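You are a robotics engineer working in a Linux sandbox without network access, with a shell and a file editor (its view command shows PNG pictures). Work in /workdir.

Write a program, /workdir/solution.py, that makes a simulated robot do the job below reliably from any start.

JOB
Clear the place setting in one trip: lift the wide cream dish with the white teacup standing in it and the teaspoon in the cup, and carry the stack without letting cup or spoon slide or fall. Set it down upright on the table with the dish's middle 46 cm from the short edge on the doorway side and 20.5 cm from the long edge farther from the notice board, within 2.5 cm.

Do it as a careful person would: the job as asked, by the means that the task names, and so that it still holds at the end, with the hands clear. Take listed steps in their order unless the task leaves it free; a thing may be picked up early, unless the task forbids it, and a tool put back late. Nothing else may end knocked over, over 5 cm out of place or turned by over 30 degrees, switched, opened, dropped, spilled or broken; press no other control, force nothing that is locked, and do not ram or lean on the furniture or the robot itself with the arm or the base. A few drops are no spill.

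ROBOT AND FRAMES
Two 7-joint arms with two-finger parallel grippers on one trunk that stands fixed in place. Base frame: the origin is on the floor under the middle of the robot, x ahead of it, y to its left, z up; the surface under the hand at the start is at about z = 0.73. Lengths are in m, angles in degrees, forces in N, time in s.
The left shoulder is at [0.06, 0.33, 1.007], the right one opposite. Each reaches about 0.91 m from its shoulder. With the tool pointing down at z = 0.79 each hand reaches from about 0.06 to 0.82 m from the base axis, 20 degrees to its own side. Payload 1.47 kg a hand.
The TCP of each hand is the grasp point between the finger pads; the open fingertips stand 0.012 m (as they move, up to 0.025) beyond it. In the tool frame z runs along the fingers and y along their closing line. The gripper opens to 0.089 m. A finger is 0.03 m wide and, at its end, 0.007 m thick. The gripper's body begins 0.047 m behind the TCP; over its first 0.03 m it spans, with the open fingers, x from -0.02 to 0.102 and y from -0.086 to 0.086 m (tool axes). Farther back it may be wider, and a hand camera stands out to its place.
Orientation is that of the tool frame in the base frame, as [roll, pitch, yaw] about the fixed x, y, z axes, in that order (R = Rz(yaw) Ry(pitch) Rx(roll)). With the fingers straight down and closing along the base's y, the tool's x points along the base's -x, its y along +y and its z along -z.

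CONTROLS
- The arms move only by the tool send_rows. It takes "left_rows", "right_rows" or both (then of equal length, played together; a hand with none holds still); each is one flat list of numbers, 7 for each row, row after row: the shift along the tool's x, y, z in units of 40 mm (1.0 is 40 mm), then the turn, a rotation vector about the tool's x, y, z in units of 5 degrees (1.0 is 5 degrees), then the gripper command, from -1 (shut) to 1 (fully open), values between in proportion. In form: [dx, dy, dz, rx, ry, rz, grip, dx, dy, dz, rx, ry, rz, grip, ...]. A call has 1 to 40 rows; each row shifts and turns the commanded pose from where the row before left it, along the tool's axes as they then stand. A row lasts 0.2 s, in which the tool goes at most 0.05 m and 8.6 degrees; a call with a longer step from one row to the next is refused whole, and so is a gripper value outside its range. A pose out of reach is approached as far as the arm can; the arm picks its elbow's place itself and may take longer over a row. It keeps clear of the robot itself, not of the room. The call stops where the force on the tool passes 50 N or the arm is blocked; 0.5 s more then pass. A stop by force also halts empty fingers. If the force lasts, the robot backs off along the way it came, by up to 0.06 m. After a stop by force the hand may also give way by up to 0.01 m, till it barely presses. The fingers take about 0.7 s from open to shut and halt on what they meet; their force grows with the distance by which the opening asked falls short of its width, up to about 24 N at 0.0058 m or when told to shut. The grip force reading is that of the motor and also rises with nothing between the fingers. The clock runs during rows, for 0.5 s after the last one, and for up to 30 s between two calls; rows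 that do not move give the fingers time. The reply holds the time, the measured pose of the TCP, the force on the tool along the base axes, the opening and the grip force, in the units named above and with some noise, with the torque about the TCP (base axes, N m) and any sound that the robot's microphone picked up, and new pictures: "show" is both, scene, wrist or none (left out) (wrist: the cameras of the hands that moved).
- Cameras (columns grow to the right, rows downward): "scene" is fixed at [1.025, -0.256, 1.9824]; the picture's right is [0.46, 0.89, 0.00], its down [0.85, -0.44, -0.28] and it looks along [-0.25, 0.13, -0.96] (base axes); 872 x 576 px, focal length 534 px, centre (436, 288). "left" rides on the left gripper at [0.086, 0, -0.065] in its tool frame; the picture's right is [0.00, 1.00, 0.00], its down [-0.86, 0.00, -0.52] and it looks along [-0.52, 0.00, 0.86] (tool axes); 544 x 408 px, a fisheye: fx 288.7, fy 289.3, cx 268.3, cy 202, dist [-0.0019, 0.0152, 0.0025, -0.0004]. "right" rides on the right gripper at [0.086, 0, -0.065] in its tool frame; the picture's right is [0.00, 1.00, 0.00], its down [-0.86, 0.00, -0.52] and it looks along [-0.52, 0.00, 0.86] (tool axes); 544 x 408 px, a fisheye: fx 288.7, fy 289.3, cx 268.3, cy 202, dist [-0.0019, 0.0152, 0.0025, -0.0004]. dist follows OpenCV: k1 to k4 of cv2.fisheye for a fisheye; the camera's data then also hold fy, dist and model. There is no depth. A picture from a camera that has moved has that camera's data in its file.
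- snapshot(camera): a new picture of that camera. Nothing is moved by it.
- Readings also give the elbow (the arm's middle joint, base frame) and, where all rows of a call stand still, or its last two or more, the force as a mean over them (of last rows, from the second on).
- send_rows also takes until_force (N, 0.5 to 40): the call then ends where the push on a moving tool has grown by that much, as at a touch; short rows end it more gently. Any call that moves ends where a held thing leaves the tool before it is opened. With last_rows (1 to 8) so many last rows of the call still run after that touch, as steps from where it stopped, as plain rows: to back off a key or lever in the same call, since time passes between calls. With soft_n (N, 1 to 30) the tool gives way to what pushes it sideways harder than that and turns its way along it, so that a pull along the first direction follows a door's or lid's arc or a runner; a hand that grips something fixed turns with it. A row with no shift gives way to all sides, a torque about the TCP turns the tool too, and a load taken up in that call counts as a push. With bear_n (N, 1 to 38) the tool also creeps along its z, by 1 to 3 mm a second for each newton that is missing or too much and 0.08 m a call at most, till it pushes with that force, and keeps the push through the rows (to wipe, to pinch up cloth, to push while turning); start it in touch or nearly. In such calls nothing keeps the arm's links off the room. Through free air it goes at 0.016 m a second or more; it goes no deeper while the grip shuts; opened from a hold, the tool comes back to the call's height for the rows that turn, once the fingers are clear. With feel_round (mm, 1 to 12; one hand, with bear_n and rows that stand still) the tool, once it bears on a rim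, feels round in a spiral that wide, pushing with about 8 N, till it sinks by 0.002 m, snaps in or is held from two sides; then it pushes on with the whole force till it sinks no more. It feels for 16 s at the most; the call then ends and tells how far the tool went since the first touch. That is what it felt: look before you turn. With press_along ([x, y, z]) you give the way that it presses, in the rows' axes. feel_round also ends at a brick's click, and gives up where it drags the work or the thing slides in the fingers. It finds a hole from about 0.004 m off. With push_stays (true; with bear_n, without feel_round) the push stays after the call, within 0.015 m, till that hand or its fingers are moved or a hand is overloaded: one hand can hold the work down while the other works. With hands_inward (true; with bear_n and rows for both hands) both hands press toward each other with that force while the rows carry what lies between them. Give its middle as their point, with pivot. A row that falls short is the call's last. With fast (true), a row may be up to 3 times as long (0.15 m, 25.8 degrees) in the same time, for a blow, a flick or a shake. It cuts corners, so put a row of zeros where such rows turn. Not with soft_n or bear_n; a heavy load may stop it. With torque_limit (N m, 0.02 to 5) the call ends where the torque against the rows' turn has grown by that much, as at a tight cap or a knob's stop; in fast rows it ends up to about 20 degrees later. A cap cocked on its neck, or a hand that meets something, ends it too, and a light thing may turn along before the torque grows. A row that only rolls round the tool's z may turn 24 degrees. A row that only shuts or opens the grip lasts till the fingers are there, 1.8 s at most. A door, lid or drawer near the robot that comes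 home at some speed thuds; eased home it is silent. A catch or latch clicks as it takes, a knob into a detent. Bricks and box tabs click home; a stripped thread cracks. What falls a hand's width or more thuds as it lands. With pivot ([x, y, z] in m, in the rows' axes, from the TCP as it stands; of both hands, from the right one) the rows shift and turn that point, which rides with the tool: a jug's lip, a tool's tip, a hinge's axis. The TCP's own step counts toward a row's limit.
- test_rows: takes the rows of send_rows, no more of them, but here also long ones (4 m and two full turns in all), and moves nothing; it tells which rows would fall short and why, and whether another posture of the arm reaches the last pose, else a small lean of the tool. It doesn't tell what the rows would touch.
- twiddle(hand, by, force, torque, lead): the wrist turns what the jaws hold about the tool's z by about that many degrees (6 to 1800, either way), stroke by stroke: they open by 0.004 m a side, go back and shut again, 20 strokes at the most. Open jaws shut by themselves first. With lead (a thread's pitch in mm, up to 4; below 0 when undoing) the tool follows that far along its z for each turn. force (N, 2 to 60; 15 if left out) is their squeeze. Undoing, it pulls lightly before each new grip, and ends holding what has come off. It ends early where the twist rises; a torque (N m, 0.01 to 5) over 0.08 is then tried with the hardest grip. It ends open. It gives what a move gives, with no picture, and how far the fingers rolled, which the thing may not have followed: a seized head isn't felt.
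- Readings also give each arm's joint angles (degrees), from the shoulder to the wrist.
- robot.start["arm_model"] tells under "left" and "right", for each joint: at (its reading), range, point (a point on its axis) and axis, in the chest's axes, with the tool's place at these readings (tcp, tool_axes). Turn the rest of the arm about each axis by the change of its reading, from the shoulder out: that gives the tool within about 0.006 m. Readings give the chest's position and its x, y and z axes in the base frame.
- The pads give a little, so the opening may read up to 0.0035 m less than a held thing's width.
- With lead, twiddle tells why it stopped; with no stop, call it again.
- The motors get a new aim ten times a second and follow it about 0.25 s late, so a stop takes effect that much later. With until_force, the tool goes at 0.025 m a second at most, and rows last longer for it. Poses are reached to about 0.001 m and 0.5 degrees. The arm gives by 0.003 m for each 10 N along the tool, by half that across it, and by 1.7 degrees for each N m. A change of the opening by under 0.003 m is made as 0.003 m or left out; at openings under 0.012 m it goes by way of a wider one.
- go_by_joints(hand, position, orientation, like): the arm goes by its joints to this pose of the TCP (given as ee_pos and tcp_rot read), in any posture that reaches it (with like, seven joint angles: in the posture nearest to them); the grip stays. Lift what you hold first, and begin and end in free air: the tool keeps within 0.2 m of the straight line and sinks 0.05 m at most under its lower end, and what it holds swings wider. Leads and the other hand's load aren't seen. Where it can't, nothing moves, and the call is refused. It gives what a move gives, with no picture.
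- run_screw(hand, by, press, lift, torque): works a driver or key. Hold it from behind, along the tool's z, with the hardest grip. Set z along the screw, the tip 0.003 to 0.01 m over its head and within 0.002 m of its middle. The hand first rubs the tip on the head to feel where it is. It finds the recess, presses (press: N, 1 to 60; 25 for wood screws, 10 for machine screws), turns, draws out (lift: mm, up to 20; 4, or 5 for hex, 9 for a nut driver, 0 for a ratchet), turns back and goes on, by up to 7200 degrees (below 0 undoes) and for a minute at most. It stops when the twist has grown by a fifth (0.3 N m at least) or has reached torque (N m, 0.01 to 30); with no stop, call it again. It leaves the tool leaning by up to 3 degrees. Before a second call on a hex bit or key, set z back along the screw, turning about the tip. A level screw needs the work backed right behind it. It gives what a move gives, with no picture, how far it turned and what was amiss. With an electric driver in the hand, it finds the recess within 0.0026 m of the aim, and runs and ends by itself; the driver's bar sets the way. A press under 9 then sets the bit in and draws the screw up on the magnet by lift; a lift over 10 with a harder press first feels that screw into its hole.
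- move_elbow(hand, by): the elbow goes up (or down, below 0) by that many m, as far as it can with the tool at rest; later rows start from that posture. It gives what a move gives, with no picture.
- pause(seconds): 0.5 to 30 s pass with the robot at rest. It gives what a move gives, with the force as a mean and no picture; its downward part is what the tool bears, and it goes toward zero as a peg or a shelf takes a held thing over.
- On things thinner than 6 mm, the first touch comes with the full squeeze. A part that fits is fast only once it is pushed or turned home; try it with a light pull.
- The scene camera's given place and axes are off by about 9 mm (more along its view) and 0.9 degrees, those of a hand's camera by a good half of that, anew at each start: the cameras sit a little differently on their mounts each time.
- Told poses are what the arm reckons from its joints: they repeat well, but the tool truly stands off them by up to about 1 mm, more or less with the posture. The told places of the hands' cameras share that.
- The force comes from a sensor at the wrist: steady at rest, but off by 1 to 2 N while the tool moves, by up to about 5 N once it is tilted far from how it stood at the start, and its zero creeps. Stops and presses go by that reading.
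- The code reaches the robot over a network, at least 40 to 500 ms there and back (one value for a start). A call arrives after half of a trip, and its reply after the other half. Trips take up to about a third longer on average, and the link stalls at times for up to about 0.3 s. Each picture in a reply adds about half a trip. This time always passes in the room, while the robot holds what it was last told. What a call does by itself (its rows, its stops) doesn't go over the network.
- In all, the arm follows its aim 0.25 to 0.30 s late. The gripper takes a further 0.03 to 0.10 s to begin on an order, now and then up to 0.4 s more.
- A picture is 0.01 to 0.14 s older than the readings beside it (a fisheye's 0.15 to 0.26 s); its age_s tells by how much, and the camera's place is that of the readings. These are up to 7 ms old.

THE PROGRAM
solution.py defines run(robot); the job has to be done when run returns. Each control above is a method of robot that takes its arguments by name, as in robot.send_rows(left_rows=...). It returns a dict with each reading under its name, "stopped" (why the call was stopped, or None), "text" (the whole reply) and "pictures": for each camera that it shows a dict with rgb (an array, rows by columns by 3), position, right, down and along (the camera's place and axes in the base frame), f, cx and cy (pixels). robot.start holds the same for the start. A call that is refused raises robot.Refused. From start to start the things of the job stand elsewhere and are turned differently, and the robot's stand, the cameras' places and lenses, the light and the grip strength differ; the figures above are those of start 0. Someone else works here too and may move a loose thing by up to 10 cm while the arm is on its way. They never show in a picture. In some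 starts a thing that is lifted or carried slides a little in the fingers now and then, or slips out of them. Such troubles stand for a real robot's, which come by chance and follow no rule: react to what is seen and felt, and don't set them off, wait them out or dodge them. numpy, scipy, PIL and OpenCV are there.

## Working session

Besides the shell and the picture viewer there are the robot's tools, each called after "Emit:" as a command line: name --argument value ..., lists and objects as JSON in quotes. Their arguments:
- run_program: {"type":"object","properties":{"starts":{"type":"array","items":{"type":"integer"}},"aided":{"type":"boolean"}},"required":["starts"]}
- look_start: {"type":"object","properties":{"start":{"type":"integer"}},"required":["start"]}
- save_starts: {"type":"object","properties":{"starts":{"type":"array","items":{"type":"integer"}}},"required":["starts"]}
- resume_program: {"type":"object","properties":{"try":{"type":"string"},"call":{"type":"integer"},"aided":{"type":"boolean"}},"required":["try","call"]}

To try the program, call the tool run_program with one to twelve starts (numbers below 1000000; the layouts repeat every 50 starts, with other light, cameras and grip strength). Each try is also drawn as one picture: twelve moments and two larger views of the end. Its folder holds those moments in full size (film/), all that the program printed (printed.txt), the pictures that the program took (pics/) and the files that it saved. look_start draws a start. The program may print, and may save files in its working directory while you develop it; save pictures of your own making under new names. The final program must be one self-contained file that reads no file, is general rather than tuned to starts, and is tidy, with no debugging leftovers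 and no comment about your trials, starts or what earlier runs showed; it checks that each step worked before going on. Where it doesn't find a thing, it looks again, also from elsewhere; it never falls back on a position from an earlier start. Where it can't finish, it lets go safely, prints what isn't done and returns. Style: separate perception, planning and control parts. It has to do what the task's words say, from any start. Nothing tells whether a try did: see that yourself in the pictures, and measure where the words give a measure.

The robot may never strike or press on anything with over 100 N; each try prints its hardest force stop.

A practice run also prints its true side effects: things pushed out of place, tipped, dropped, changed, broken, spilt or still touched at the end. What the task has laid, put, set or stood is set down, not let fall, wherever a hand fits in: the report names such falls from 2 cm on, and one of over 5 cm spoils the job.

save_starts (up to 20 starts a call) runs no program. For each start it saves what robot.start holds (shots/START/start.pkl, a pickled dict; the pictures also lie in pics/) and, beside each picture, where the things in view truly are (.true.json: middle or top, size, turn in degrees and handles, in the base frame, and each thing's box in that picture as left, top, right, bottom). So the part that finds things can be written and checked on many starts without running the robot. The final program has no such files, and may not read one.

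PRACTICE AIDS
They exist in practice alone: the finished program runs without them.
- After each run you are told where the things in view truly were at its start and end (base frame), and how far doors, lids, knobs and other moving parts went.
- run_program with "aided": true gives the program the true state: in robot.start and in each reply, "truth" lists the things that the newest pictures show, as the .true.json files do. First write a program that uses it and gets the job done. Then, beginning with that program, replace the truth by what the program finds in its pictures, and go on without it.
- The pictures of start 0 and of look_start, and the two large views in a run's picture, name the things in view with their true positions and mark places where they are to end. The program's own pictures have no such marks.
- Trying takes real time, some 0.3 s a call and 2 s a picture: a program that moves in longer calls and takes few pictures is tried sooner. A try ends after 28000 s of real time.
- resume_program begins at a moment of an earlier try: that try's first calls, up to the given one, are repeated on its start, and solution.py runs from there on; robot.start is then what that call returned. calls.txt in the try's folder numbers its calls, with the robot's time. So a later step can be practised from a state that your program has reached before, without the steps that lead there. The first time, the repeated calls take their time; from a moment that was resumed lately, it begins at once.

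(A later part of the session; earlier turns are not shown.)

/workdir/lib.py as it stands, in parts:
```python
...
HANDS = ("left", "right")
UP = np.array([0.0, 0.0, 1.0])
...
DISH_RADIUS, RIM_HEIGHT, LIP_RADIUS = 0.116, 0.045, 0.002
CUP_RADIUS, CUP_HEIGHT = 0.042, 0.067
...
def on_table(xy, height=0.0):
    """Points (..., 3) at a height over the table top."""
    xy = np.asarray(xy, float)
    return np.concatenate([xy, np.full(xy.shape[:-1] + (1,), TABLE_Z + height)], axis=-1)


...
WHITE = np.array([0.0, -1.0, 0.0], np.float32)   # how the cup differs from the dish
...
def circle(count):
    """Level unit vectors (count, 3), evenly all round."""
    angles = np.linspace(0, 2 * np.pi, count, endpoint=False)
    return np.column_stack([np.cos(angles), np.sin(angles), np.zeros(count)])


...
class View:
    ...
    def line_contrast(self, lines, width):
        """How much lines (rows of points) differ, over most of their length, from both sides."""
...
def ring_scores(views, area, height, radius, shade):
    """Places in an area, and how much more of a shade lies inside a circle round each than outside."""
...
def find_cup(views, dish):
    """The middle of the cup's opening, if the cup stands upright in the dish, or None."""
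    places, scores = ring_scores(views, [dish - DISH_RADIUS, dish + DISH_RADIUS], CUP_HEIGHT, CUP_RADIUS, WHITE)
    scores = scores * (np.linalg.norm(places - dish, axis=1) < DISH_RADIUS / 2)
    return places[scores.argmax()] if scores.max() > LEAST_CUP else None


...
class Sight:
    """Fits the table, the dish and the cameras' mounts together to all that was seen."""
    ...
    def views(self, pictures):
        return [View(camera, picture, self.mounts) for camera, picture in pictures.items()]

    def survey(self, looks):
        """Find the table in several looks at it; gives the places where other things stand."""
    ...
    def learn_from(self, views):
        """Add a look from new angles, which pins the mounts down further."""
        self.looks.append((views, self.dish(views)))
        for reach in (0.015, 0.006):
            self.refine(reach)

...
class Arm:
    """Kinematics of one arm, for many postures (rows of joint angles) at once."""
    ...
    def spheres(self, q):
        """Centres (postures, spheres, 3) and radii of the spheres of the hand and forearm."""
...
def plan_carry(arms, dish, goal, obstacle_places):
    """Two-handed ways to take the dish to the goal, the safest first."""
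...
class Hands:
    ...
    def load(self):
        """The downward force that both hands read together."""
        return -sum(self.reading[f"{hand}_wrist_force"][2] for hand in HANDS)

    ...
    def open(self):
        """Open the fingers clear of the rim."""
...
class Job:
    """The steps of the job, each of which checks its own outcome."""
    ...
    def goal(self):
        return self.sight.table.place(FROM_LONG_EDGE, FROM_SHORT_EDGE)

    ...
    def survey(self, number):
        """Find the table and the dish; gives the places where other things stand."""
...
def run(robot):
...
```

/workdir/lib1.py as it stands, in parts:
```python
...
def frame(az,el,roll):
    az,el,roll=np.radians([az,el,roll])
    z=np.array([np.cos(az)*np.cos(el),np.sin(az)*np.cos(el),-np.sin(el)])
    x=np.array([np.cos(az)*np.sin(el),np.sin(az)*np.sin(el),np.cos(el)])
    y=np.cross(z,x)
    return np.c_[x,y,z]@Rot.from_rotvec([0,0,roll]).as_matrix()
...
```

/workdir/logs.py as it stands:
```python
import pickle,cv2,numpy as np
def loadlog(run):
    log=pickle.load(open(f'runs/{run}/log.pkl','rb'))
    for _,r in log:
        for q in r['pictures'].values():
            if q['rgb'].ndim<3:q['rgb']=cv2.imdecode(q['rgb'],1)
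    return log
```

View /workdir/runs/020_start7/film.png

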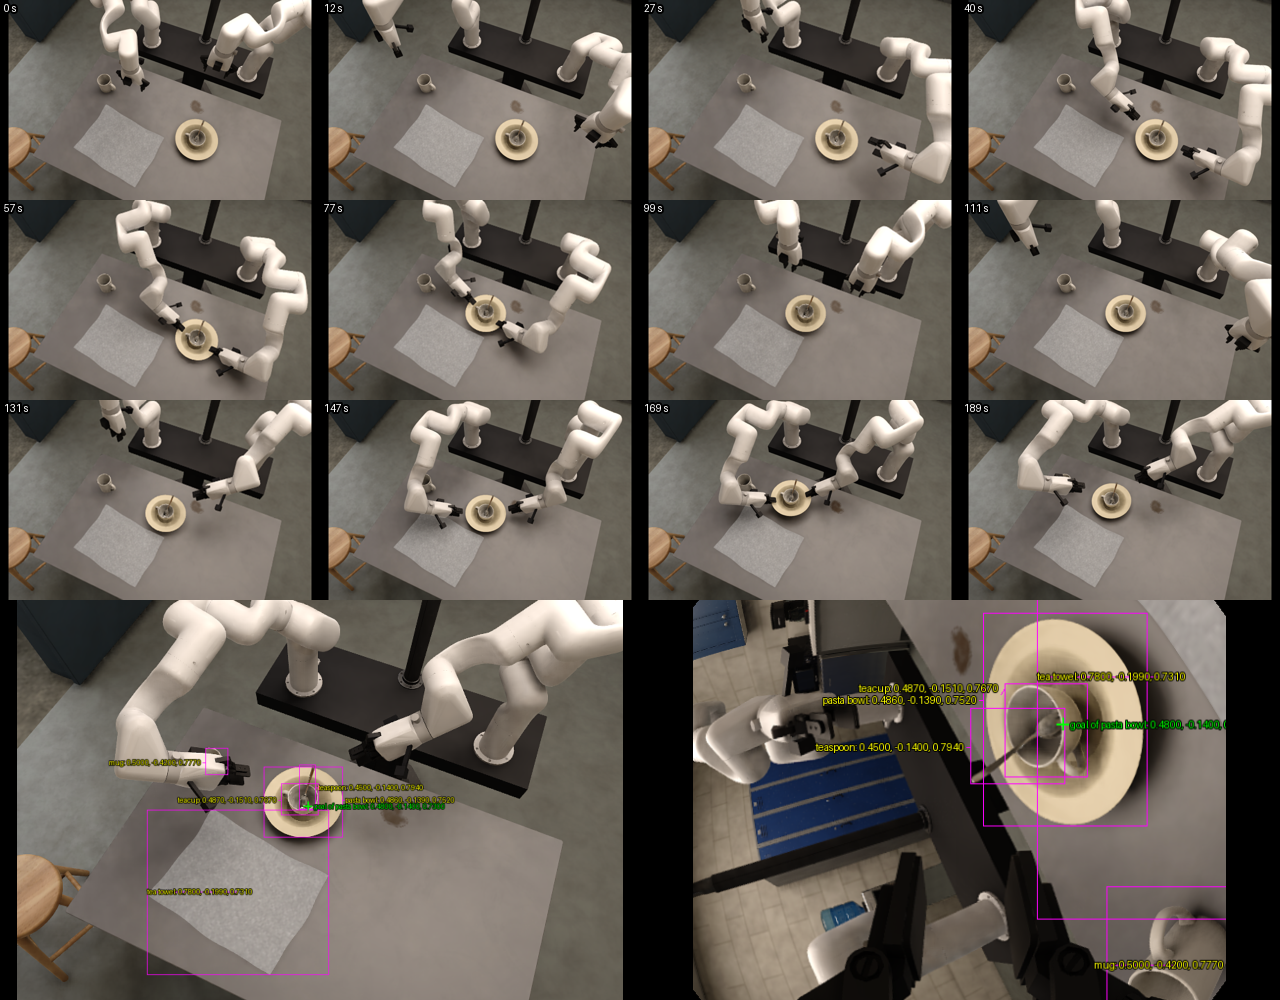

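```bash
cd /workdir && cat > c2.py <<'E'
import glob,sys,pickle,numpy as np
from lib import *
np.set_printoptions(precision=3,suppress=True,linewidth=200)
for d in ['019_start11','019_start12','020_start3','019_start17','018_start0']:
    log=pickle.load(open('runs/'+d+'/log.pkl','rb'))
    arms={h:Arm(log[0][1],h) for h in HANDS}
    for (t0,a),(t1,b) in zip(log,log[1:]):
        if (t0.startswith('survey') and t1.startswith('approach')):
            h='right'
            q0,q1=np.radians(a[h+'_joint angles']),np.radians(b[h+'_joint angles'])
            q=np.linspace(q0,q1,11)
            c,r=arms[h].spheres(q)
            print(d,a[h+'_joint angles'],b[h+'_joint angles'])
            print(' tcp z',c[:,0,2]-.73); print(' low  ',(c[...,2]-r).min(1)-.73, (c[...,2]-r).argmin(1))
            break
    import subprocess; print(subprocess.run(f"grep -B1 hover/swing runs/{d}/trace.txt | cut -c1-40",shell=True,capture_output=True,text=True).stdout)
print(log[0][1]['arm_model']['right']['range'])
E
python3 c2.py
```

```text
019_start11 [29.4, -32.9, -23.6, 118.5, -12.6, 92.2, -151.0] [-69.9, 41.5, 105.8, 161.4, -20.4, -13.0, -121.4]
 tcp z [0.39  0.351 0.293 0.222 0.15  0.09  0.053 0.05  0.083 0.152 0.247]
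 low   [0.365 0.326 0.268 0.197 0.125 0.065 0.028 0.025 0.058 0.127 0.21 ] [0 0 0 0 0 0 0 0 0 0 2]
survey/look/look               t14.6 | l
hover/swing                    t22.5 | l
hover/swing                    t26.1 | l

019_start12 [55.8, -42.5, -37.7, 117.5, -24.6, 97.6, -137.5] [-55.3, 38.5, 88.3, 146.3, -24.2, -13.1, -117.0]
 tcp z [0.39  0.394 0.371 0.322 0.255 0.184 0.125 0.094 0.102 0.154 0.247]
 low   [0.365 0.369 0.346 0.297 0.23  0.159 0.1   0.069 0.077 0.129 0.209] [0 0 0 0 0 0 0 0 0 0 2]
survey/look/look               t16.1 | l
hover/swing                    t24.4 | l
hover/swing                    t28.0 | l

020_start3 [47.9, -38.9, -34.1, 118.0, -20.7, 95.4, -141.8] [-37.7, 54.9, 74.7, 113.9, -21.3, 5.9, -131.6]
 tcp z [0.39  0.393 0.372 0.329 0.269 0.204 0.149 0.119 0.123 0.167 0.247]
 low   [0.365 0.368 0.347 0.304 0.244 0.179 0.124 0.094 0.098 0.142 0.209] [0 0 0 0 0 0 0 0 0 0 2]
survey/look/look               t14.0 | l
hover/swing                    t22.1 | l
hover/swing                    t25.1 | l
--
survey/look/look               t71.2 | l
hover/swing                    t79.4 | l
hover/swing                    t82.7 | l

019_start17 [61.9, -45.8, -40.0, 117.0, -27.7, 99.8, -133.5] [-22.6, 49.7, 66.6, 110.6, -23.9, -0.8, -120.6]
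 tcp z [0.39  0.417 0.419 0.394 0.345 0.282 0.221 0.176 0.162 0.187 0.248]
 low   [0.365 0.392 0.394 0.369 0.32  0.257 0.196 0.151 0.137 0.162 0.21 ] [0 0 0 0 0 0 0 0 0 0 2]
survey/look/look               t18.2 | l
hover/swing                    t27.4 | l
hover/swing                    t30.8 | l

018_start0 [-108.7, 51.6, 137.6, 116.1, -32.9, 104.3, -127.4] [-1.1, 15.6, 27.9, 114.3, 78.5, 38.0, 156.1]
 tcp z [0.39  0.354 0.329 0.309 0.291 0.272 0.252 0.236 0.227 0.23  0.246]
 low   [0.365 0.329 0.304 0.284 0.265 0.245 0.201 0.176 0.181 0.198 0.209] [0 0 0 0 1 1 6 6 6 2 2]
survey/look/look               t14.6 | l
hover/swing                    t23.1 | l
hover/swing                    t29.5 | l

[[-175.0, 175.0], [-116.0, 118.0], [-175.0, 175.0], [-3.0, 181.0], [-175.0, 175.0], [-95.0, 178.0], [-175.0, 175.0]]
```

```bash
cd /workdir && cat > t5.py <<'E'
import pickle,numpy as np,time
from lib import *
s=pickle.load(open('shots/14/start.pkl','rb'))
arms={h:Arm(s,h) for h in HANDS}
def skew(p):
    z=p.frame[:,2]; return np.degrees(np.arcsin(z[1]))
for tc in [(0.755,0.05),(0.655,-0.05),(0.755,-0.05),(0.655,0.05)]:
  tc=np.array(tc)
  mug=tc+(-0.155,-0.42); obs=mug+0.045*circle(30)[:,:2]
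  for off in [(-0.02,0.18),(0.01,0.18),(-0.02,0.28),(-0.1,0.30),(-0.3,0.18),(-0.3,0.28),(-0.2,0.3)]:
    dish=tc+off; t=time.time()
    P=plan_carry(arms,dish,tc+(-0.17,-0.14),obs)
    if not P: print(tc,dish,'none'); continue
    p=P[0]
    print(tc,dish.round(3),len(P),'head %.0f→%.0f'%(np.degrees(p.start.heading),np.degrees(p.goal.heading)),[round(skew(p.pinches[h])) for h in HANDS],'%.1fs'%(time.time()-t))
E
python3 t5.py
```

```text
[0.755 0.05 ] [0.735 0.23 ] 28 head 77→61 [-20, 0] 1.4s
[0.755 0.05 ] [0.765 0.23 ] 25 head 69→61 [-35, 0] 1.5s
[0.755 0.05 ] [0.735 0.33 ] 15 head 85→69 [-20, -20] 1.5s
[0.755 0.05 ] [0.655 0.35 ] 35 head 77→61 [-20, 0] 1.4s
[0.755 0.05 ] [0.455 0.23 ] 55 head 69→61 [-20, 0] 1.4s
[0.755 0.05 ] [0.455 0.33 ] 55 head 85→61 [-20, 0] 1.4s
[0.755 0.05 ] [0.555 0.35 ] 52 head 69→61 [-20, 0] 1.4s
[ 0.655 -0.05 ] [0.635 0.13 ] 55 head 77→61 [0, 0] 1.5s
[ 0.655 -0.05 ] [0.665 0.13 ] 47 head 85→61 [0, 0] 1.4s
[ 0.655 -0.05 ] [0.635 0.23 ] 47 head 85→61 [0, 0] 1.4s
[ 0.655 -0.05 ] [0.555 0.25 ] 57 head 69→61 [0, 0] 1.5s
[ 0.655 -0.05 ] [0.355 0.13 ] 42 head 101→125 [20, 0] 1.5s
[ 0.655 -0.05 ] [0.355 0.23 ] 57 head 109→125 [20, 0] 1.4s
[ 0.655 -0.05 ] [0.455 0.25 ] 57 head 53→61 [0, 0] 1.5s
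[ 0.755 -0.05 ] [0.735 0.13 ] 35 head 77→53 [-20, 0] 1.4s
[ 0.755 -0.05 ] [0.765 0.13 ] 28 head 77→53 [-20, 0] 1.4s
[ 0.755 -0.05 ] [0.735 0.23 ] 28 head 77→53 [-20, 0] 1.5s
[ 0.755 -0.05 ] [0.655 0.25 ] 41 head 69→61 [-20, 0] 1.4s
[ 0.755 -0.05 ] [0.455 0.13 ] 41 head 77→61 [-20, 0] 1.5s
[ 0.755 -0.05 ] [0.455 0.23 ] 43 head 69→61 [-20, 0] 1.4s
[ 0.755 -0.05 ] [0.555 0.25 ] 46 head 69→61 [-20, 0] 1.4s
[0.655 0.05 ] [0.635 0.23 ] 43 head 101→125 [0, 0] 1.5s
[0.655 0.05 ] [0.665 0.23 ] 41 head 101→125 [0, 0] 1.5s
[0.655 0.05 ] [0.635 0.33 ] 39 head 77→61 [-20, 0] 1.4s
[0.655 0.05 ] [0.555 0.35 ] 50 head 101→125 [0, 0] 1.6s
[0.655 0.05 ] [0.355 0.23 ] 57 head 77→61 [0, 0] 1.4s
[0.655 0.05 ] [0.355 0.33 ] 55 head 69→61 [0, 0] 1.4s
[0.655 0.05 ] [0.455 0.35 ] 55 head 69→61 [0, 0] 1.5s
```

```bash
cd /workdir && cat > dev_inject2.py <<'E'

_bp = best_pinches
def best_pinches(arm, hand, routes, obstacles, skews):
    return _bp(arm, hand, routes, obstacles, np.radians([-35, 35] if hand == 'left' else [-20, 20, -35, 35]))
_hover = Job.hover
def hover2(self, o):
    _hover(self, o)
    print('heads', np.degrees([self.plan.start.heading, self.plan.goal.heading]), [round(np.degrees(np.arcsin(p.frame[1, 2]))) for p in self.plan.pinches.values()])
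Job.hover = hover2
E
cat lib.py dev_wrap.py dev_inject2.py > solution.py
```

```text
(no output)
```

Emit:
run_program --starts '[56,67,64,53]' --aided true

```text
start 56: the program ran to its end; ended at 89 s after 34 calls; force stops 0; side effects: none; picture: runs/021_start56/film.png
truly, at the start (base frame, m): pasta bowl middle [0.709, 0.13, 0.752], turned -90.0 degrees; canteen table top top [0.755, -0.05, 0.73], turned -90.0 degrees; mug middle [0.6, -0.47, 0.777], turned 82.0 degrees; teaspoon middle [0.671, 0.13, 0.795], turned 0.0 degrees; teacup middle [0.709, 0.118, 0.767], turned -90.0 degrees
truly, at the end (base frame, m): pasta bowl middle [0.583, -0.192, 0.752], turned -105.0 degrees; canteen table top top [0.755, -0.05, 0.73], turned -90.0 degrees; teaspoon middle [0.553, -0.184, 0.791], turned -15.0 degrees; teacup middle [0.58, -0.204, 0.767], turned -105.0 degrees; mug middle [0.6, -0.47, 0.777], turned 82.0 degrees; tea towel middle [0.88, -0.249, 0.731], its own corners [[0.701, -0.436, 0.731], [1.001, -0.471, 0.731], [1.051, -0.071, 0.731], [0.752, -0.037, 0.731]], 100% lying open
heads [61. 45.] [-35, 20]
The dish stands 0.3 cm from its place. Cup and spoon are in it. Done.

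start 67: the program ran to its end; ended at 99 s after 38 calls; force stops 0; side effects: none; picture: runs/021_start67/film.png
truly, at the start (base frame, m): pasta bowl middle [0.65, 0.262, 0.752], turned -90.0 degrees; canteen table top top [0.755, 0.05, 0.73], turned -90.0 degrees; teaspoon middle [0.612, 0.262, 0.795], turned 0.0 degrees; teacup middle [0.65, 0.25, 0.767], turned -90.0 degrees; mug middle [0.6, -0.37, 0.777], turned 82.0 degrees
truly, at the end (base frame, m): pasta bowl middle [0.588, -0.088, 0.752], turned -89.0 degrees; canteen table top top [0.755, 0.05, 0.73], turned -90.0 degrees; teaspoon middle [0.557, -0.088, 0.791], turned 1.0 degrees; teacup middle [0.588, -0.1, 0.767], turned -89.0 degrees; mug middle [0.6, -0.37, 0.777], turned 82.0 degrees; tea towel middle [0.88, -0.149, 0.731], its own corners [[0.701, -0.336, 0.731], [1.001, -0.37, 0.731], [1.051, 0.029, 0.731], [0.752, 0.064, 0.731]], 100% lying open
heads [53. 53.] [-35, 20]
The dish stands 0.3 cm from its place. Cup and spoon are in it. Done.

start 64: the program ran to its end; ended at 88 s after 37 calls; force stops 0; side effects: none; picture: runs/021_start64/film.png
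truly, at the start (base frame, m): pasta bowl middle [0.65, 0.324, 0.752], turned -90.0 degrees; canteen table top top [0.755, 0.05, 0.73], turned -90.0 degrees; teaspoon middle [0.613, 0.324, 0.795], turned 0.0 degrees; teacup middle [0.65, 0.312, 0.767], turned -90.0 degrees
truly, at the end (base frame, m): pasta bowl middle [0.584, -0.089, 0.752], turned -105.0 degrees; canteen table top top [0.755, 0.05, 0.73], turned -90.0 degrees; teaspoon middle [0.548, -0.08, 0.794], turned -14.0 degrees; teacup middle [0.581, -0.101, 0.767], turned -105.0 degrees; mug middle [0.6, -0.37, 0.777], turned 82.0 degrees; tea towel middle [0.88, -0.149, 0.731], its own corners [[0.701, -0.336, 0.731], [1.001, -0.371, 0.731], [1.051, 0.029, 0.731], [0.752, 0.063, 0.731]], 100% lying open
heads [61. 45.] [-35, 20]
The dish stands 0.2 cm from its place. Cup and spoon are in it. Done.

start 53: the program ran to its end; ended at 87 s after 36 calls; force stops 0; side effects: none; picture: runs/021_start53/film.png
truly, at the start (base frame, m): pasta bowl middle [0.681, 0.18, 0.752], turned -90.0 degrees; canteen table top top [0.755, 0.0, 0.73], turned -90.0 degrees; teaspoon middle [0.643, 0.18, 0.795], turned 0.0 degrees; mug middle [0.6, -0.42, 0.777], turned 82.0 degrees; teacup middle [0.681, 0.168, 0.767], turned -90.0 degrees; tea towel middle [0.88, -0.199, 0.731], its own corners [[0.701, -0.386, 0.731], [1.001, -0.421, 0.731], [1.051, -0.021, 0.731], [0.752, 0.013, 0.731]], 100% lying open
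truly, at the end (base frame, m): pasta bowl middle [0.586, -0.139, 0.752], turned -98.0 degrees; canteen table top top [0.755, 0.0, 0.73], turned -90.0 degrees; teaspoon middle [0.555, -0.137, 0.791], turned -8.0 degrees; teacup middle [0.584, -0.151, 0.767], turned -98.0 degrees; mug middle [0.6, -0.42, 0.777], turned 82.0 degrees; tea towel middle [0.88, -0.199, 0.731], its own corners [[0.701, -0.386, 0.731], [1.001, -0.421, 0.731], [1.051, -0.021, 0.731], [0.752, 0.013, 0.731]], 100% lying open
heads [53. 45.] [-35, 20]
The dish stands 0.1 cm from its place. Cup and spoon are in it. Done.
```

```bash
cd /workdir && for s in 56 67 64 53; do echo == $s; tail -n +16 runs/021_start$s/trace.txt | grep -v "look/look" | sed -E 's/\[0\.[0-9]+, -?0\.[0-9]+, (0\.[0-9]+)\] F/\1 F/g' | cut -c1-220; done
```

```text
== 56
approach/move/glide            t46.2 | l 0.783 F[0.0, 0.4, -0.8] w32.8 | r 0.7809 F[-0.2, 0.7, 1.0] w32.8 | ta  [0.709, 0.13, 0.752] 0| spo [0.671, 0.13, 0.795] 48 
pinch/shut                     t52.7 | l 0.7836 F[0.7, 0.8, 2.3] w12.8 | r 0.7821 F[-0.5, 0.1, 3.5] w10.4 | ta  [0.709, 0.13, 0.752] 0| spo [0.671, 0.13, 0.794] 48 
pinch/glide                    t54.8 | l 0.7836 F[4.5, 5.3, 0.8] w12.8 | r 0.7821 F[-6.6, -6.4, 6.7] w10.4 | ta  [0.709, 0.13, 0.752] 0| spo [0.672, 0.13, 0.794] 48 
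carry/bear                     t58.4 | l 0.8197 F[3.8, 5.5, -4.6] w12.8 | r 0.8155 F[-3.9, -3.9, -1.5] w11.2 | ta  [0.708, 0.131, 0.787] 1| spo [0.671, 0.13, 0.829] 48 
carry/bear                     t62.1 | l 0.8191 F[3.1, 5.0, -4.5] w12.8 | r 0.817 F[-3.5, -3.8, -2.2] w10.8 | ta  [0.667, 0.024, 0.787] 1| spo [0.63, 0.027, 0.83] 48 
carry/bear                     t65.9 | l 0.819 F[3.7, 4.9, -4.2] w13.2 | r 0.818 F[-3.7, -3.9, -2.4] w10.8 | ta  [0.626, -0.081, 0.788] 1| spo [0.589, -0.075, 0.83] 48 
carry/bear                     t69.6 | l 0.8181 F[6.3, 6.9, -4.4] w9.6 | r 0.8185 F[-5.9, -5.9, -2.5] w10.0 | ta  [0.583, -0.188, 0.786] 1| spo [0.553, -0.18, 0.825] 44 
carry/bear                     t72.4 | l 0.8179 F[9.0, 9.2, -5.1] w6.4 | r 0.8179 F[-8.8, -8.0, -1.4] w10.0 | ta  [0.583, -0.191, 0.785] 2| spo [0.554, -0.182, 0.824] 45 
let_go/set_down/glide          t75.4 | l 0.7866 F[8.2, 8.6, -3.5] w6.4 | r 0.7874 F[-8.3, -7.4, -0.4] w10.0 | ta  [0.583, -0.191, 0.754] 2| spo [0.554, -0.183, 0.793] 45 
let_go/set_down/glide          t76.9 | l 0.7868 F[8.0, 8.9, -1.3] w6.4 | r 0.7864 F[-8.6, -7.5, 1.0] w10.0 | ta  [0.583, -0.191, 0.754] 2| spo [0.554, -0.183, 0.793] 45 
let_go/relax/glide             t80.7 | l 0.7863 F[0.3, 1.3, -0.1] w6.4 | r 0.7869 F[-0.6, 0.3, 1.4] w9.6 | ta  [0.584, -0.192, 0.754] 2| spo [0.555, -0.183, 0.793] 45 
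let_go/open                    t82.4 | l 0.7863 F[-0.2, 0.5, -0.5] w32.8 | r 0.7871 F[0.1, 0.5, 0.8] w32.8 | ta  [0.583, -0.192, 0.752] 0| spo [0.553, -0.184, 0.791] 43 
let_go/move/glide              t84.6 | l 0.8142 F[-0.1, 0.4, -0.9] w32.8 | r 0.8146 F[0.3, 0.1, 0.6] w32.8 | ta  [0.583, -0.192, 0.752] 0| spo [0.553, -0.184, 0.791] 43 
let_go/move/glide              t87.1 | l 0.9822 F[0.1, 0.5, -1.1] w32.8 | r 0.9819 F[0.0, 0.4, 0.8] w32.8 | ta  [0.583, -0.192, 0.752] 0| spo [0.553, -0.184, 0.791] 43 
== 67
approach/move/glide            t47.1 | l 0.7827 F[0.0, 0.2, -0.3] w32.7 | r 0.7813 F[0.7, -1.0, -0.5] w33.1 | ta  [0.65, 0.262, 0.752] 0| spo [0.612, 0.262, 0.795] 48 
pinch/shut                     t54.3 | l 0.7827 F[2.5, 1.1, 0.5] w13.3 | r 0.7813 F[-1.5, -1.8, -0.7] w10.6 | ta  [0.65, 0.263, 0.753] 1| spo [0.612, 0.263, 0.795] 48 
pinch/glide                    t56.6 | l 0.783 F[8.1, 6.9, -0.2] w13.3 | r 0.7806 F[-7.4, -9.7, -0.2] w10.6 | ta  [0.65, 0.265, 0.753] 0| spo [0.612, 0.265, 0.795] 48 
carry/bear                     t60.2 | l 0.8195 F[8.3, 7.5, -4.9] w13.3 | r 0.8182 F[-7.7, -8.4, -3.1] w11.0 | ta  [0.649, 0.266, 0.79] 1| spo [0.611, 0.266, 0.832] 48 
carry/bear                     t64.1 | l 0.8193 F[7.4, 7.1, -4.7] w12.5 | r 0.8185 F[-7.2, -7.7, -2.9] w10.6 | ta  [0.628, 0.149, 0.789] 1| spo [0.598, 0.149, 0.828] 44 
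carry/bear                     t68.0 | l 0.8187 F[6.5, 5.9, -4.7] w12.2 | r 0.819 F[-5.9, -6.6, -2.8] w10.6 | ta  [0.607, 0.032, 0.789] 1| spo [0.576, 0.032, 0.827] 43 
carry/bear                     t71.8 | l 0.8179 F[5.7, 4.9, -4.4] w12.2 | r 0.8187 F[-4.8, -5.5, -3.1] w10.6 | ta  [0.586, -0.086, 0.789] 2| spo [0.555, -0.085, 0.827] 43 
carry/bear                     t75.0 | l 0.8182 F[5.9, 5.5, -4.9] w12.2 | r 0.8191 F[-5.5, -6.3, -2.5] w10.6 | ta  [0.586, -0.087, 0.789] 2| spo [0.555, -0.086, 0.827] 43 
let_go/set_down/glide          t78.0 | l 0.7861 F[6.9, 7.0, -5.1] w10.3 | r 0.787 F[-6.6, -7.7, -2.4] w10.6 | ta  [0.587, -0.088, 0.756] 4| spo [0.554, -0.086, 0.793] 42 
let_go/set_down/glide          t79.7 | l 0.7852 F[7.0, 6.6, -3.6] w10.3 | r 0.7859 F[-6.1, -7.2, -2.2] w10.6 | ta  [0.586, -0.088, 0.755] 3| spo [0.554, -0.086, 0.793] 42 
let_go/set_down/glide          t81.3 | l 0.7847 F[7.6, 7.2, -1.8] w10.3 | r 0.7838 F[-6.4, -8.9, -0.6] w10.6 | ta  [0.586, -0.088, 0.754] 2| spo [0.555, -0.087, 0.792] 43 
let_go/set_down/glide          t83.1 | l 0.7845 F[7.8, 6.8, 1.1] w10.3 | r 0.7823 F[-5.0, -8.8, -0.1] w10.6 | ta  [0.587, -0.089, 0.753] 1| spo [0.555, -0.088, 0.791] 43 
let_go/relax/glide             t86.4 | l 0.7846 F[2.5, 0.9, -1.4] w9.9 | r 0.7809 F[-2.1, -0.7, -2.1] w10.3 | ta  [0.588, -0.088, 0.753] 0| spo [0.557, -0.088, 0.791] 43 
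let_go/set_down/glide          t88.0 | l 0.7847 F[2.6, 1.4, 1.0] w9.9 | r 0.7801 F[-2.9, -1.7, 0.2] w10.3 | ta  [0.588, -0.088, 0.752] 0| spo [0.557, -0.088, 0.791] 43 
let_go/open                    t90.8 | l 0.7838 F[-0.3, 0.0, -0.2] w33.4 | r 0.7799 F[0.8, -0.7, -0.5] w32.7 | ta  [0.588, -0.088, 0.752] 0| spo [0.557, -0.088, 0.791] 43 
let_go/move/glide              t93.1 | l 0.8112 F[-0.2, 0.0, -0.4] w33.4 | r 0.8059 F[0.7, -1.1, -0.8] w32.7 | ta  [0.588, -0.088, 0.752] 0| spo [0.557, -0.088, 0.791] 43 
let_go/move/glide              t94.3 | l 0.81 F[0.0, -0.2, -0.1] w33.4 | r 0.807 F[0.9, -0.7, -0.5] w32.7 | ta  [0.588, -0.088, 0.752] 0| spo [0.557, -0.088, 0.791] 43 
let_go/move/glide              t97.0 | l 0.9841 F[-0.3, -0.1, -0.1] w33.4 | r 0.9806 F[0.7, -0.7, -0.6] w32.7 | ta  [0.588, -0.088, 0.752] 0| spo [0.557, -0.088, 0.791] 43 
== 64
approach/move/glide            t42.7 | l 0.7832 F[-1.4, -0.3, 1.5] w32.7 | r 0.7804 F[0.1, -0.1, 0.1] w33.3 | ta  [0.65, 0.324, 0.752] 0| spo [0.613, 0.324, 0.795] 48 
pinch/shut                     t48.9 | l 0.7836 F[-0.6, -0.3, 4.2] w13.2 | r 0.7823 F[1.3, 1.9, 3.0] w10.5 | ta  [0.65, 0.324, 0.753] 0| spo [0.612, 0.324, 0.794] 48 
pinch/glide                    t50.9 | l 0.7838 F[5.3, 6.6, 1.8] w13.2 | r 0.7821 F[-6.2, -10.5, 5.3] w9.9 | ta  [0.65, 0.325, 0.753] 0| spo [0.612, 0.324, 0.795] 48 
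carry/bear                     t54.3 | l 0.8204 F[5.7, 10.0, -2.9] w10.5 | r 0.8137 F[-7.2, -10.6, -2.5] w10.8 | ta  [0.648, 0.325, 0.786] 1| spo [0.61, 0.323, 0.827] 48 
carry/bear                     t57.8 | l 0.8205 F[4.4, 7.4, -1.5] w10.5 | r 0.8139 F[-5.4, -8.0, -3.4] w10.8 | ta  [0.632, 0.222, 0.786] 1| spo [0.595, 0.223, 0.827] 48 
carry/bear                     t61.2 | l 0.8199 F[5.9, 7.7, -1.2] w10.8 | r 0.8153 F[-6.8, -8.1, -3.5] w10.5 | ta  [0.616, 0.119, 0.786] 1| spo [0.579, 0.123, 0.828] 48 
carry/bear                     t64.7 | l 0.8197 F[7.5, 7.7, -1.9] w9.6 | r 0.8165 F[-8.2, -8.1, -3.1] w9.9 | ta  [0.6, 0.016, 0.786] 0| spo [0.564, 0.023, 0.828] 48 
carry/bear                     t68.1 | l 0.8183 F[9.3, 9.1, -2.1] w8.4 | r 0.817 F[-9.7, -8.8, -2.4] w9.9 | ta  [0.584, -0.087, 0.785] 1| spo [0.549, -0.078, 0.828] 49 
carry/bear                     t70.5 | l 0.8182 F[9.5, 8.9, -2.1] w8.4 | r 0.8172 F[-9.8, -8.7, -2.5] w9.6 | ta  [0.583, -0.089, 0.785] 1| spo [0.548, -0.08, 0.828] 49 
let_go/set_down/glide          t73.4 | l 0.7866 F[8.7, 9.8, -1.6] w8.4 | r 0.7856 F[-9.0, -9.6, -1.9] w9.6 | ta  [0.583, -0.089, 0.754] 1| spo [0.548, -0.079, 0.796] 49 
let_go/set_down/glide          t74.8 | l 0.7868 F[8.1, 9.7, 0.5] w8.4 | r 0.7848 F[-9.4, -8.4, -0.1] w9.6 | ta  [0.583, -0.089, 0.753] 1| spo [0.548, -0.079, 0.796] 49 
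let_go/set_down/glide          t76.3 | l 0.787 F[7.4, 10.7, 3.5] w8.4 | r 0.784 F[-8.2, -8.2, 1.9] w9.6 | ta  [0.584, -0.089, 0.753] 1| spo [0.548, -0.079, 0.795] 48 
let_go/relax/glide             t80.1 | l 0.7871 F[2.6, -0.1, 3.9] w8.1 | r 0.7826 F[-2.9, -2.3, 1.3] w9.6 | ta  [0.584, -0.089, 0.753] 0| spo [0.548, -0.08, 0.794] 48 
let_go/open                    t81.7 | l 0.7861 F[-0.5, -0.4, 2.1] w32.7 | r 0.7825 F[0.4, -0.1, -0.1] w32.7 | ta  [0.584, -0.089, 0.752] 0| spo [0.548, -0.08, 0.794] 48 
let_go/move/glide              t83.8 | l 0.8146 F[-0.2, -0.2, 1.8] w32.7 | r 0.809 F[0.1, 0.1, 0.1] w32.7 | ta  [0.584, -0.089, 0.752] 0| spo [0.548, -0.08, 0.794] 48 
let_go/move/glide              t86.2 | l 0.9838 F[-0.6, 0.0, 1.7] w32.7 | r 0.9786 F[0.1, 0.1, 0.1] w32.7 | ta  [0.584, -0.089, 0.752] 0| spo [0.548, -0.08, 0.794] 48 
let_go/move/glide              t87.3 | l 0.9848 F[-0.2, 0.0, 2.0] w32.7 | r 0.9795 F[0.3, 0.1, 0.1] w32.7 | ta  [0.584, -0.089, 0.752] 0| spo [0.548, -0.08, 0.794] 48 
== 53
approach/move/glide            t42.9 | l 0.7826 F[0.9, 0.8, 0.6] w32.8 | r 0.7812 F[-0.9, 1.5, -0.9] w32.8 | ta  [0.681, 0.18, 0.752] 0| spo [0.643, 0.18, 0.795] 48 
pinch/shut                     t49.6 | l 0.7824 F[1.6, 0.9, 0.6] w14.8 | r 0.7825 F[-2.5, 1.1, 1.7] w10.4 | ta  [0.681, 0.18, 0.753] 0| spo [0.643, 0.18, 0.794] 48 
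pinch/glide                    t51.7 | l 0.7832 F[7.2, 6.3, 0.5] w14.8 | r 0.7822 F[-10.1, -6.8, 5.6] w10.4 | ta  [0.681, 0.181, 0.753] 0| spo [0.644, 0.18, 0.795] 48 
carry/bear                     t55.2 | l 0.8204 F[6.1, 5.9, -2.8] w14.4 | r 0.8143 F[-6.2, -3.3, -4.7] w10.8 | ta  [0.68, 0.182, 0.787] 4| spo [0.644, 0.178, 0.83] 50 
carry/bear                     t58.8 | l 0.8201 F[4.6, 5.3, -2.6] w14.4 | r 0.8157 F[-4.4, -2.5, -4.7] w10.8 | ta  [0.648, 0.075, 0.788] 4| spo [0.619, 0.072, 0.827] 46 
carry/bear                     t62.3 | l 0.8213 F[4.3, 4.3, -2.2] w14.4 | r 0.8166 F[-4.0, -1.7, -4.9] w10.8 | ta  [0.618, -0.031, 0.789] 5| spo [0.588, -0.033, 0.828] 46 
carry/bear                     t65.8 | l 0.8213 F[4.4, 4.2, -2.5] w14.4 | r 0.8167 F[-4.3, -1.4, -4.8] w10.4 | ta  [0.587, -0.137, 0.789] 5| spo [0.557, -0.138, 0.828] 46 
carry/bear                     t69.0 | l 0.8213 F[4.6, 4.6, -2.1] w14.4 | r 0.8173 F[-4.3, -1.8, -5.0] w10.4 | ta  [0.584, -0.138, 0.789] 5| spo [0.555, -0.139, 0.829] 46 
let_go/set_down/glide          t72.1 | l 0.7884 F[4.1, 4.3, -2.0] w14.4 | r 0.7843 F[-4.0, -1.5, -5.1] w10.4 | ta  [0.583, -0.138, 0.756] 5| spo [0.554, -0.139, 0.796] 46 
let_go/set_down/glide          t73.6 | l 0.7872 F[4.2, 4.9, -1.4] w14.4 | r 0.783 F[-4.5, -1.5, -2.6] w10.4 | ta  [0.584, -0.139, 0.755] 3| spo [0.554, -0.139, 0.794] 45 
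let_go/set_down/glide          t75.1 | l 0.7852 F[4.6, 4.5, -1.6] w14.4 | r 0.782 F[-4.0, -1.4, -2.6] w10.8 | ta  [0.585, -0.139, 0.753] 1| spo [0.554, -0.138, 0.792] 43 
let_go/set_down/glide          t76.7 | l 0.7851 F[4.1, 5.1, 0.5] w14.4 | r 0.7818 F[-5.4, -0.9, 2.4] w10.4 | ta  [0.585, -0.139, 0.753] 1| spo [0.554, -0.138, 0.791] 43 
let_go/relax/glide             t78.6 | l 0.7857 F[2.0, 3.1, 0.0] w14.0 | r 0.781 F[-2.3, 1.9, 1.4] w10.4 | ta  [0.585, -0.14, 0.754] 1| spo [0.554, -0.138, 0.791] 43 
let_go/open                    t80.5 | l 0.7868 F[0.9, 0.8, 0.5] w32.4 | r 0.7811 F[-0.6, 1.9, -0.9] w32.8 | ta  [0.586, -0.139, 0.752] 0| spo [0.555, -0.137, 0.791] 43 
let_go/move/glide              t82.6 | l 0.8141 F[1.0, 0.8, 0.5] w32.4 | r 0.8076 F[-0.7, 2.0, -0.8] w32.8 | ta  [0.586, -0.139, 0.752] 0| spo [0.555, -0.137, 0.791] 43 
let_go/move/glide              t85.1 | l 0.986 F[0.9, 0.8, 0.5] w32.4 | r 0.9794 F[-0.8, 2.0, -0.8] w32.8 | ta  [0.586, -0.139, 0.752] 0| spo [0.555, -0.137, 0.791] 43 
```

```bash
cd /workdir && cat > p9.py <<'E'
import glob,sys,numpy as np
from lib import *
from logs import loadlog
def spoon_scores(views,cup):
    outward, along = circle(120)[:, None], np.linspace(0.012, 0.054, 12)[:, None]
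    best=np.zeros(120)
    for slope, raised in product(np.radians(range(35, 61, 5)), (0.002, 0.006)):
        lines = (on_table(cup, CUP_HEIGHT + raised) + CUP_RADIUS * outward + along * (np.cos(slope) * outward + np.sin(slope) * UP))
        c=np.sort([v.line_contrast(lines,0.008) for v in views],axis=0)[-2]
        best=np.maximum(best,c)
    return best
for d in sorted(glob.glob('runs/018*')+glob.glob('runs/019*')+glob.glob('runs/021*')):
    log=loadlog(d[5:]); S=Sight()
    looks=[S.views(r['pictures']) for t,r in log if t.startswith('survey')][:3]
    S.survey(looks); dish=S.dish(looks[-1]); out=[]
    for vs in looks+[[v for l in looks for v in l if v.camera in HANDS or l is looks[-1]]]:
        cup=find_cup(vs,dish)
        if cup is None: out.append('nocup'); continue
        b=spoon_scores(vs,cup); m=np.abs(np.arange(120)-60)<10
        out.append('cup %.0f sp %.2f/%.2f'%(1e3*np.linalg.norm(cup-dish),b[m].max(),b[~m].max()))
    print(d[5:],' | '.join(out),flush=True)
E
python3 p9.py
```

```text
018_start0 cup 2 sp 0.20/0.05 | cup 3 sp 0.22/0.01 | nocup | cup 2 sp 0.31/0.33
018_start4 cup 1 sp 0.17/0.04 | cup 1 sp 0.18/0.02 | cup 1 sp 0.05/0.01 | cup 3 sp 0.18/0.16
019_start11 cup 2 sp 0.15/0.39 | cup 2 sp 0.17/0.01 | cup 1 sp 0.16/0.41 | cup 1 sp 0.34/0.41
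019_start12 cup 1 sp 0.24/0.04 | cup 2 sp 0.41/0.02 | cup 1 sp 0.20/0.01 | cup 1 sp 0.43/0.06
019_start13 cup 2 sp 0.22/0.03 | cup 1 sp 0.30/0.02 | cup 3 sp 0.19/0.02 | cup 1 sp 0.31/0.03
019_start17 cup 1 sp 0.09/0.02 | cup 1 sp 0.19/0.01 | cup 1 sp 0.16/0.01 | cup 1 sp 0.19/0.10
019_start4 cup 1 sp 0.17/0.03 | cup 1 sp 0.16/0.01 | cup 1 sp 0.05/0.01 | cup 3 sp 0.17/0.22
019_start6 cup 2 sp 0.05/0.05 | nocup | cup 2 sp 0.09/0.06 | cup 3 sp 0.14/0.16
021_start53 cup 1 sp 0.14/0.04 | cup 3 sp 0.14/0.01 | cup 3 sp 0.11/0.08 | cup 1 sp 0.23/0.19
021_start56 cup 1 sp 0.09/0.02 | cup 1 sp 0.15/0.01 | cup 1 sp 0.09/0.02 | cup 1 sp 0.18/0.16
021_start64 cup 2 sp 0.13/0.03 | cup 1 sp 0.15/0.01 | cup 1 sp 0.17/0.02 | cup 1 sp 0.24/0.13
021_start67 cup 1 sp 0.12/0.02 | cup 1 sp 0.15/0.01 | cup 1 sp 0.27/0.00 | cup 1 sp 0.22/0.03
```

```bash
cd /workdir && cat > p10.py <<'E'
import glob,sys,numpy as np
from lib import *
from logs import loadlog
exec(open('p9.py').read().split('for d in')[0].split('import loadlog')[1])
for d in sorted(sum([glob.glob('runs/%s*'%a) for a in sys.argv[1:]],[])):
    log=loadlog(d[5:]); S=Sight()
    looks=[S.views(r['pictures']) for t,r in log if t.startswith('survey')][:3]
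    S.survey(looks); out=[]
    hv=S.views([r for t,r in log if t.startswith('approach')][0]['pictures']); S.learn_from(hv)
    for vs in [hv,S.views(log[-1][1]['pictures'])]:
        dish=S.dish(vs); cup=find_cup(vs,dish)
        places, scores = ring_scores(vs, [dish - DISH_RADIUS, dish + DISH_RADIUS], CUP_HEIGHT, CUP_RADIUS, WHITE)
        if cup is None: out.append('nocup'); continue
        b=spoon_scores(vs,cup); m=np.abs(np.arange(120)-56)<14
        out.append('cup %.0f (%.2f) sp %.2f/%.2f'%(1e3*np.linalg.norm(cup-dish),scores.max(),b[m].max(),b[~m].max()))
    print(d[5:],' | '.join(out),flush=True)
E
python3 p10.py 018 019 020 021
```

```text
018_start0 cup 1 (0.44) sp 0.26/0.01 | cup 2 (0.47) sp 0.51/0.02
018_start4 cup 1 (0.51) sp 0.41/0.03 | cup 1 (0.47) sp 0.41/0.04
019_start11 cup 1 (0.55) sp 0.37/0.02 | cup 1 (0.56) sp 0.23/0.12
019_start12 cup 2 (0.56) sp 0.33/0.02 | cup 2 (0.55) sp 0.38/0.01
019_start13 cup 1 (0.54) sp 0.23/0.01 | cup 2 (0.57) sp 0.25/0.02
019_start17 cup 1 (0.52) sp 0.25/0.02 | cup 1 (0.48) sp 0.28/0.01
019_start4 cup 1 (0.51) sp 0.30/0.05 | cup 2 (0.47) sp 0.49/0.02
019_start6 cup 1 (0.46) sp 0.32/0.24 | cup 1 (0.49) sp 0.34/0.10
020_start1 cup 2 (0.56) sp 0.27/0.03 | cup 1 (0.57) sp 0.28/0.02
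020_start14 cup 1 (0.54) sp 0.27/0.06 | cup 1 (0.56) sp 0.31/0.04
020_start15 cup 1 (0.54) sp 0.32/0.06 | cup 2 (0.53) sp 0.34/0.03
020_start3 cup 1 (0.66) sp 0.18/0.02 | cup 2 (0.60) sp 0.30/0.01
020_start7 cup 2 (0.57) sp 0.21/0.02 | cup 1 (0.52) sp 0.28/0.02
020_start8 cup 1 (0.48) sp 0.22/0.01 | cup 2 (0.49) sp 0.25/0.03
021_start53 cup 3 (0.47) sp 0.18/0.25 | cup 1 (0.51) sp 0.40/0.03
021_start56 cup 1 (0.48) sp 0.16/0.28 | cup 3 (0.47) sp 0.30/0.02
021_start64 cup 1 (0.44) sp 0.36/0.03 | cup 1 (0.47) sp 0.45/0.02
021_start67 cup 1 (0.49) sp 0.08/0.04 | cup 1 (0.51) sp 0.39/0.02
```

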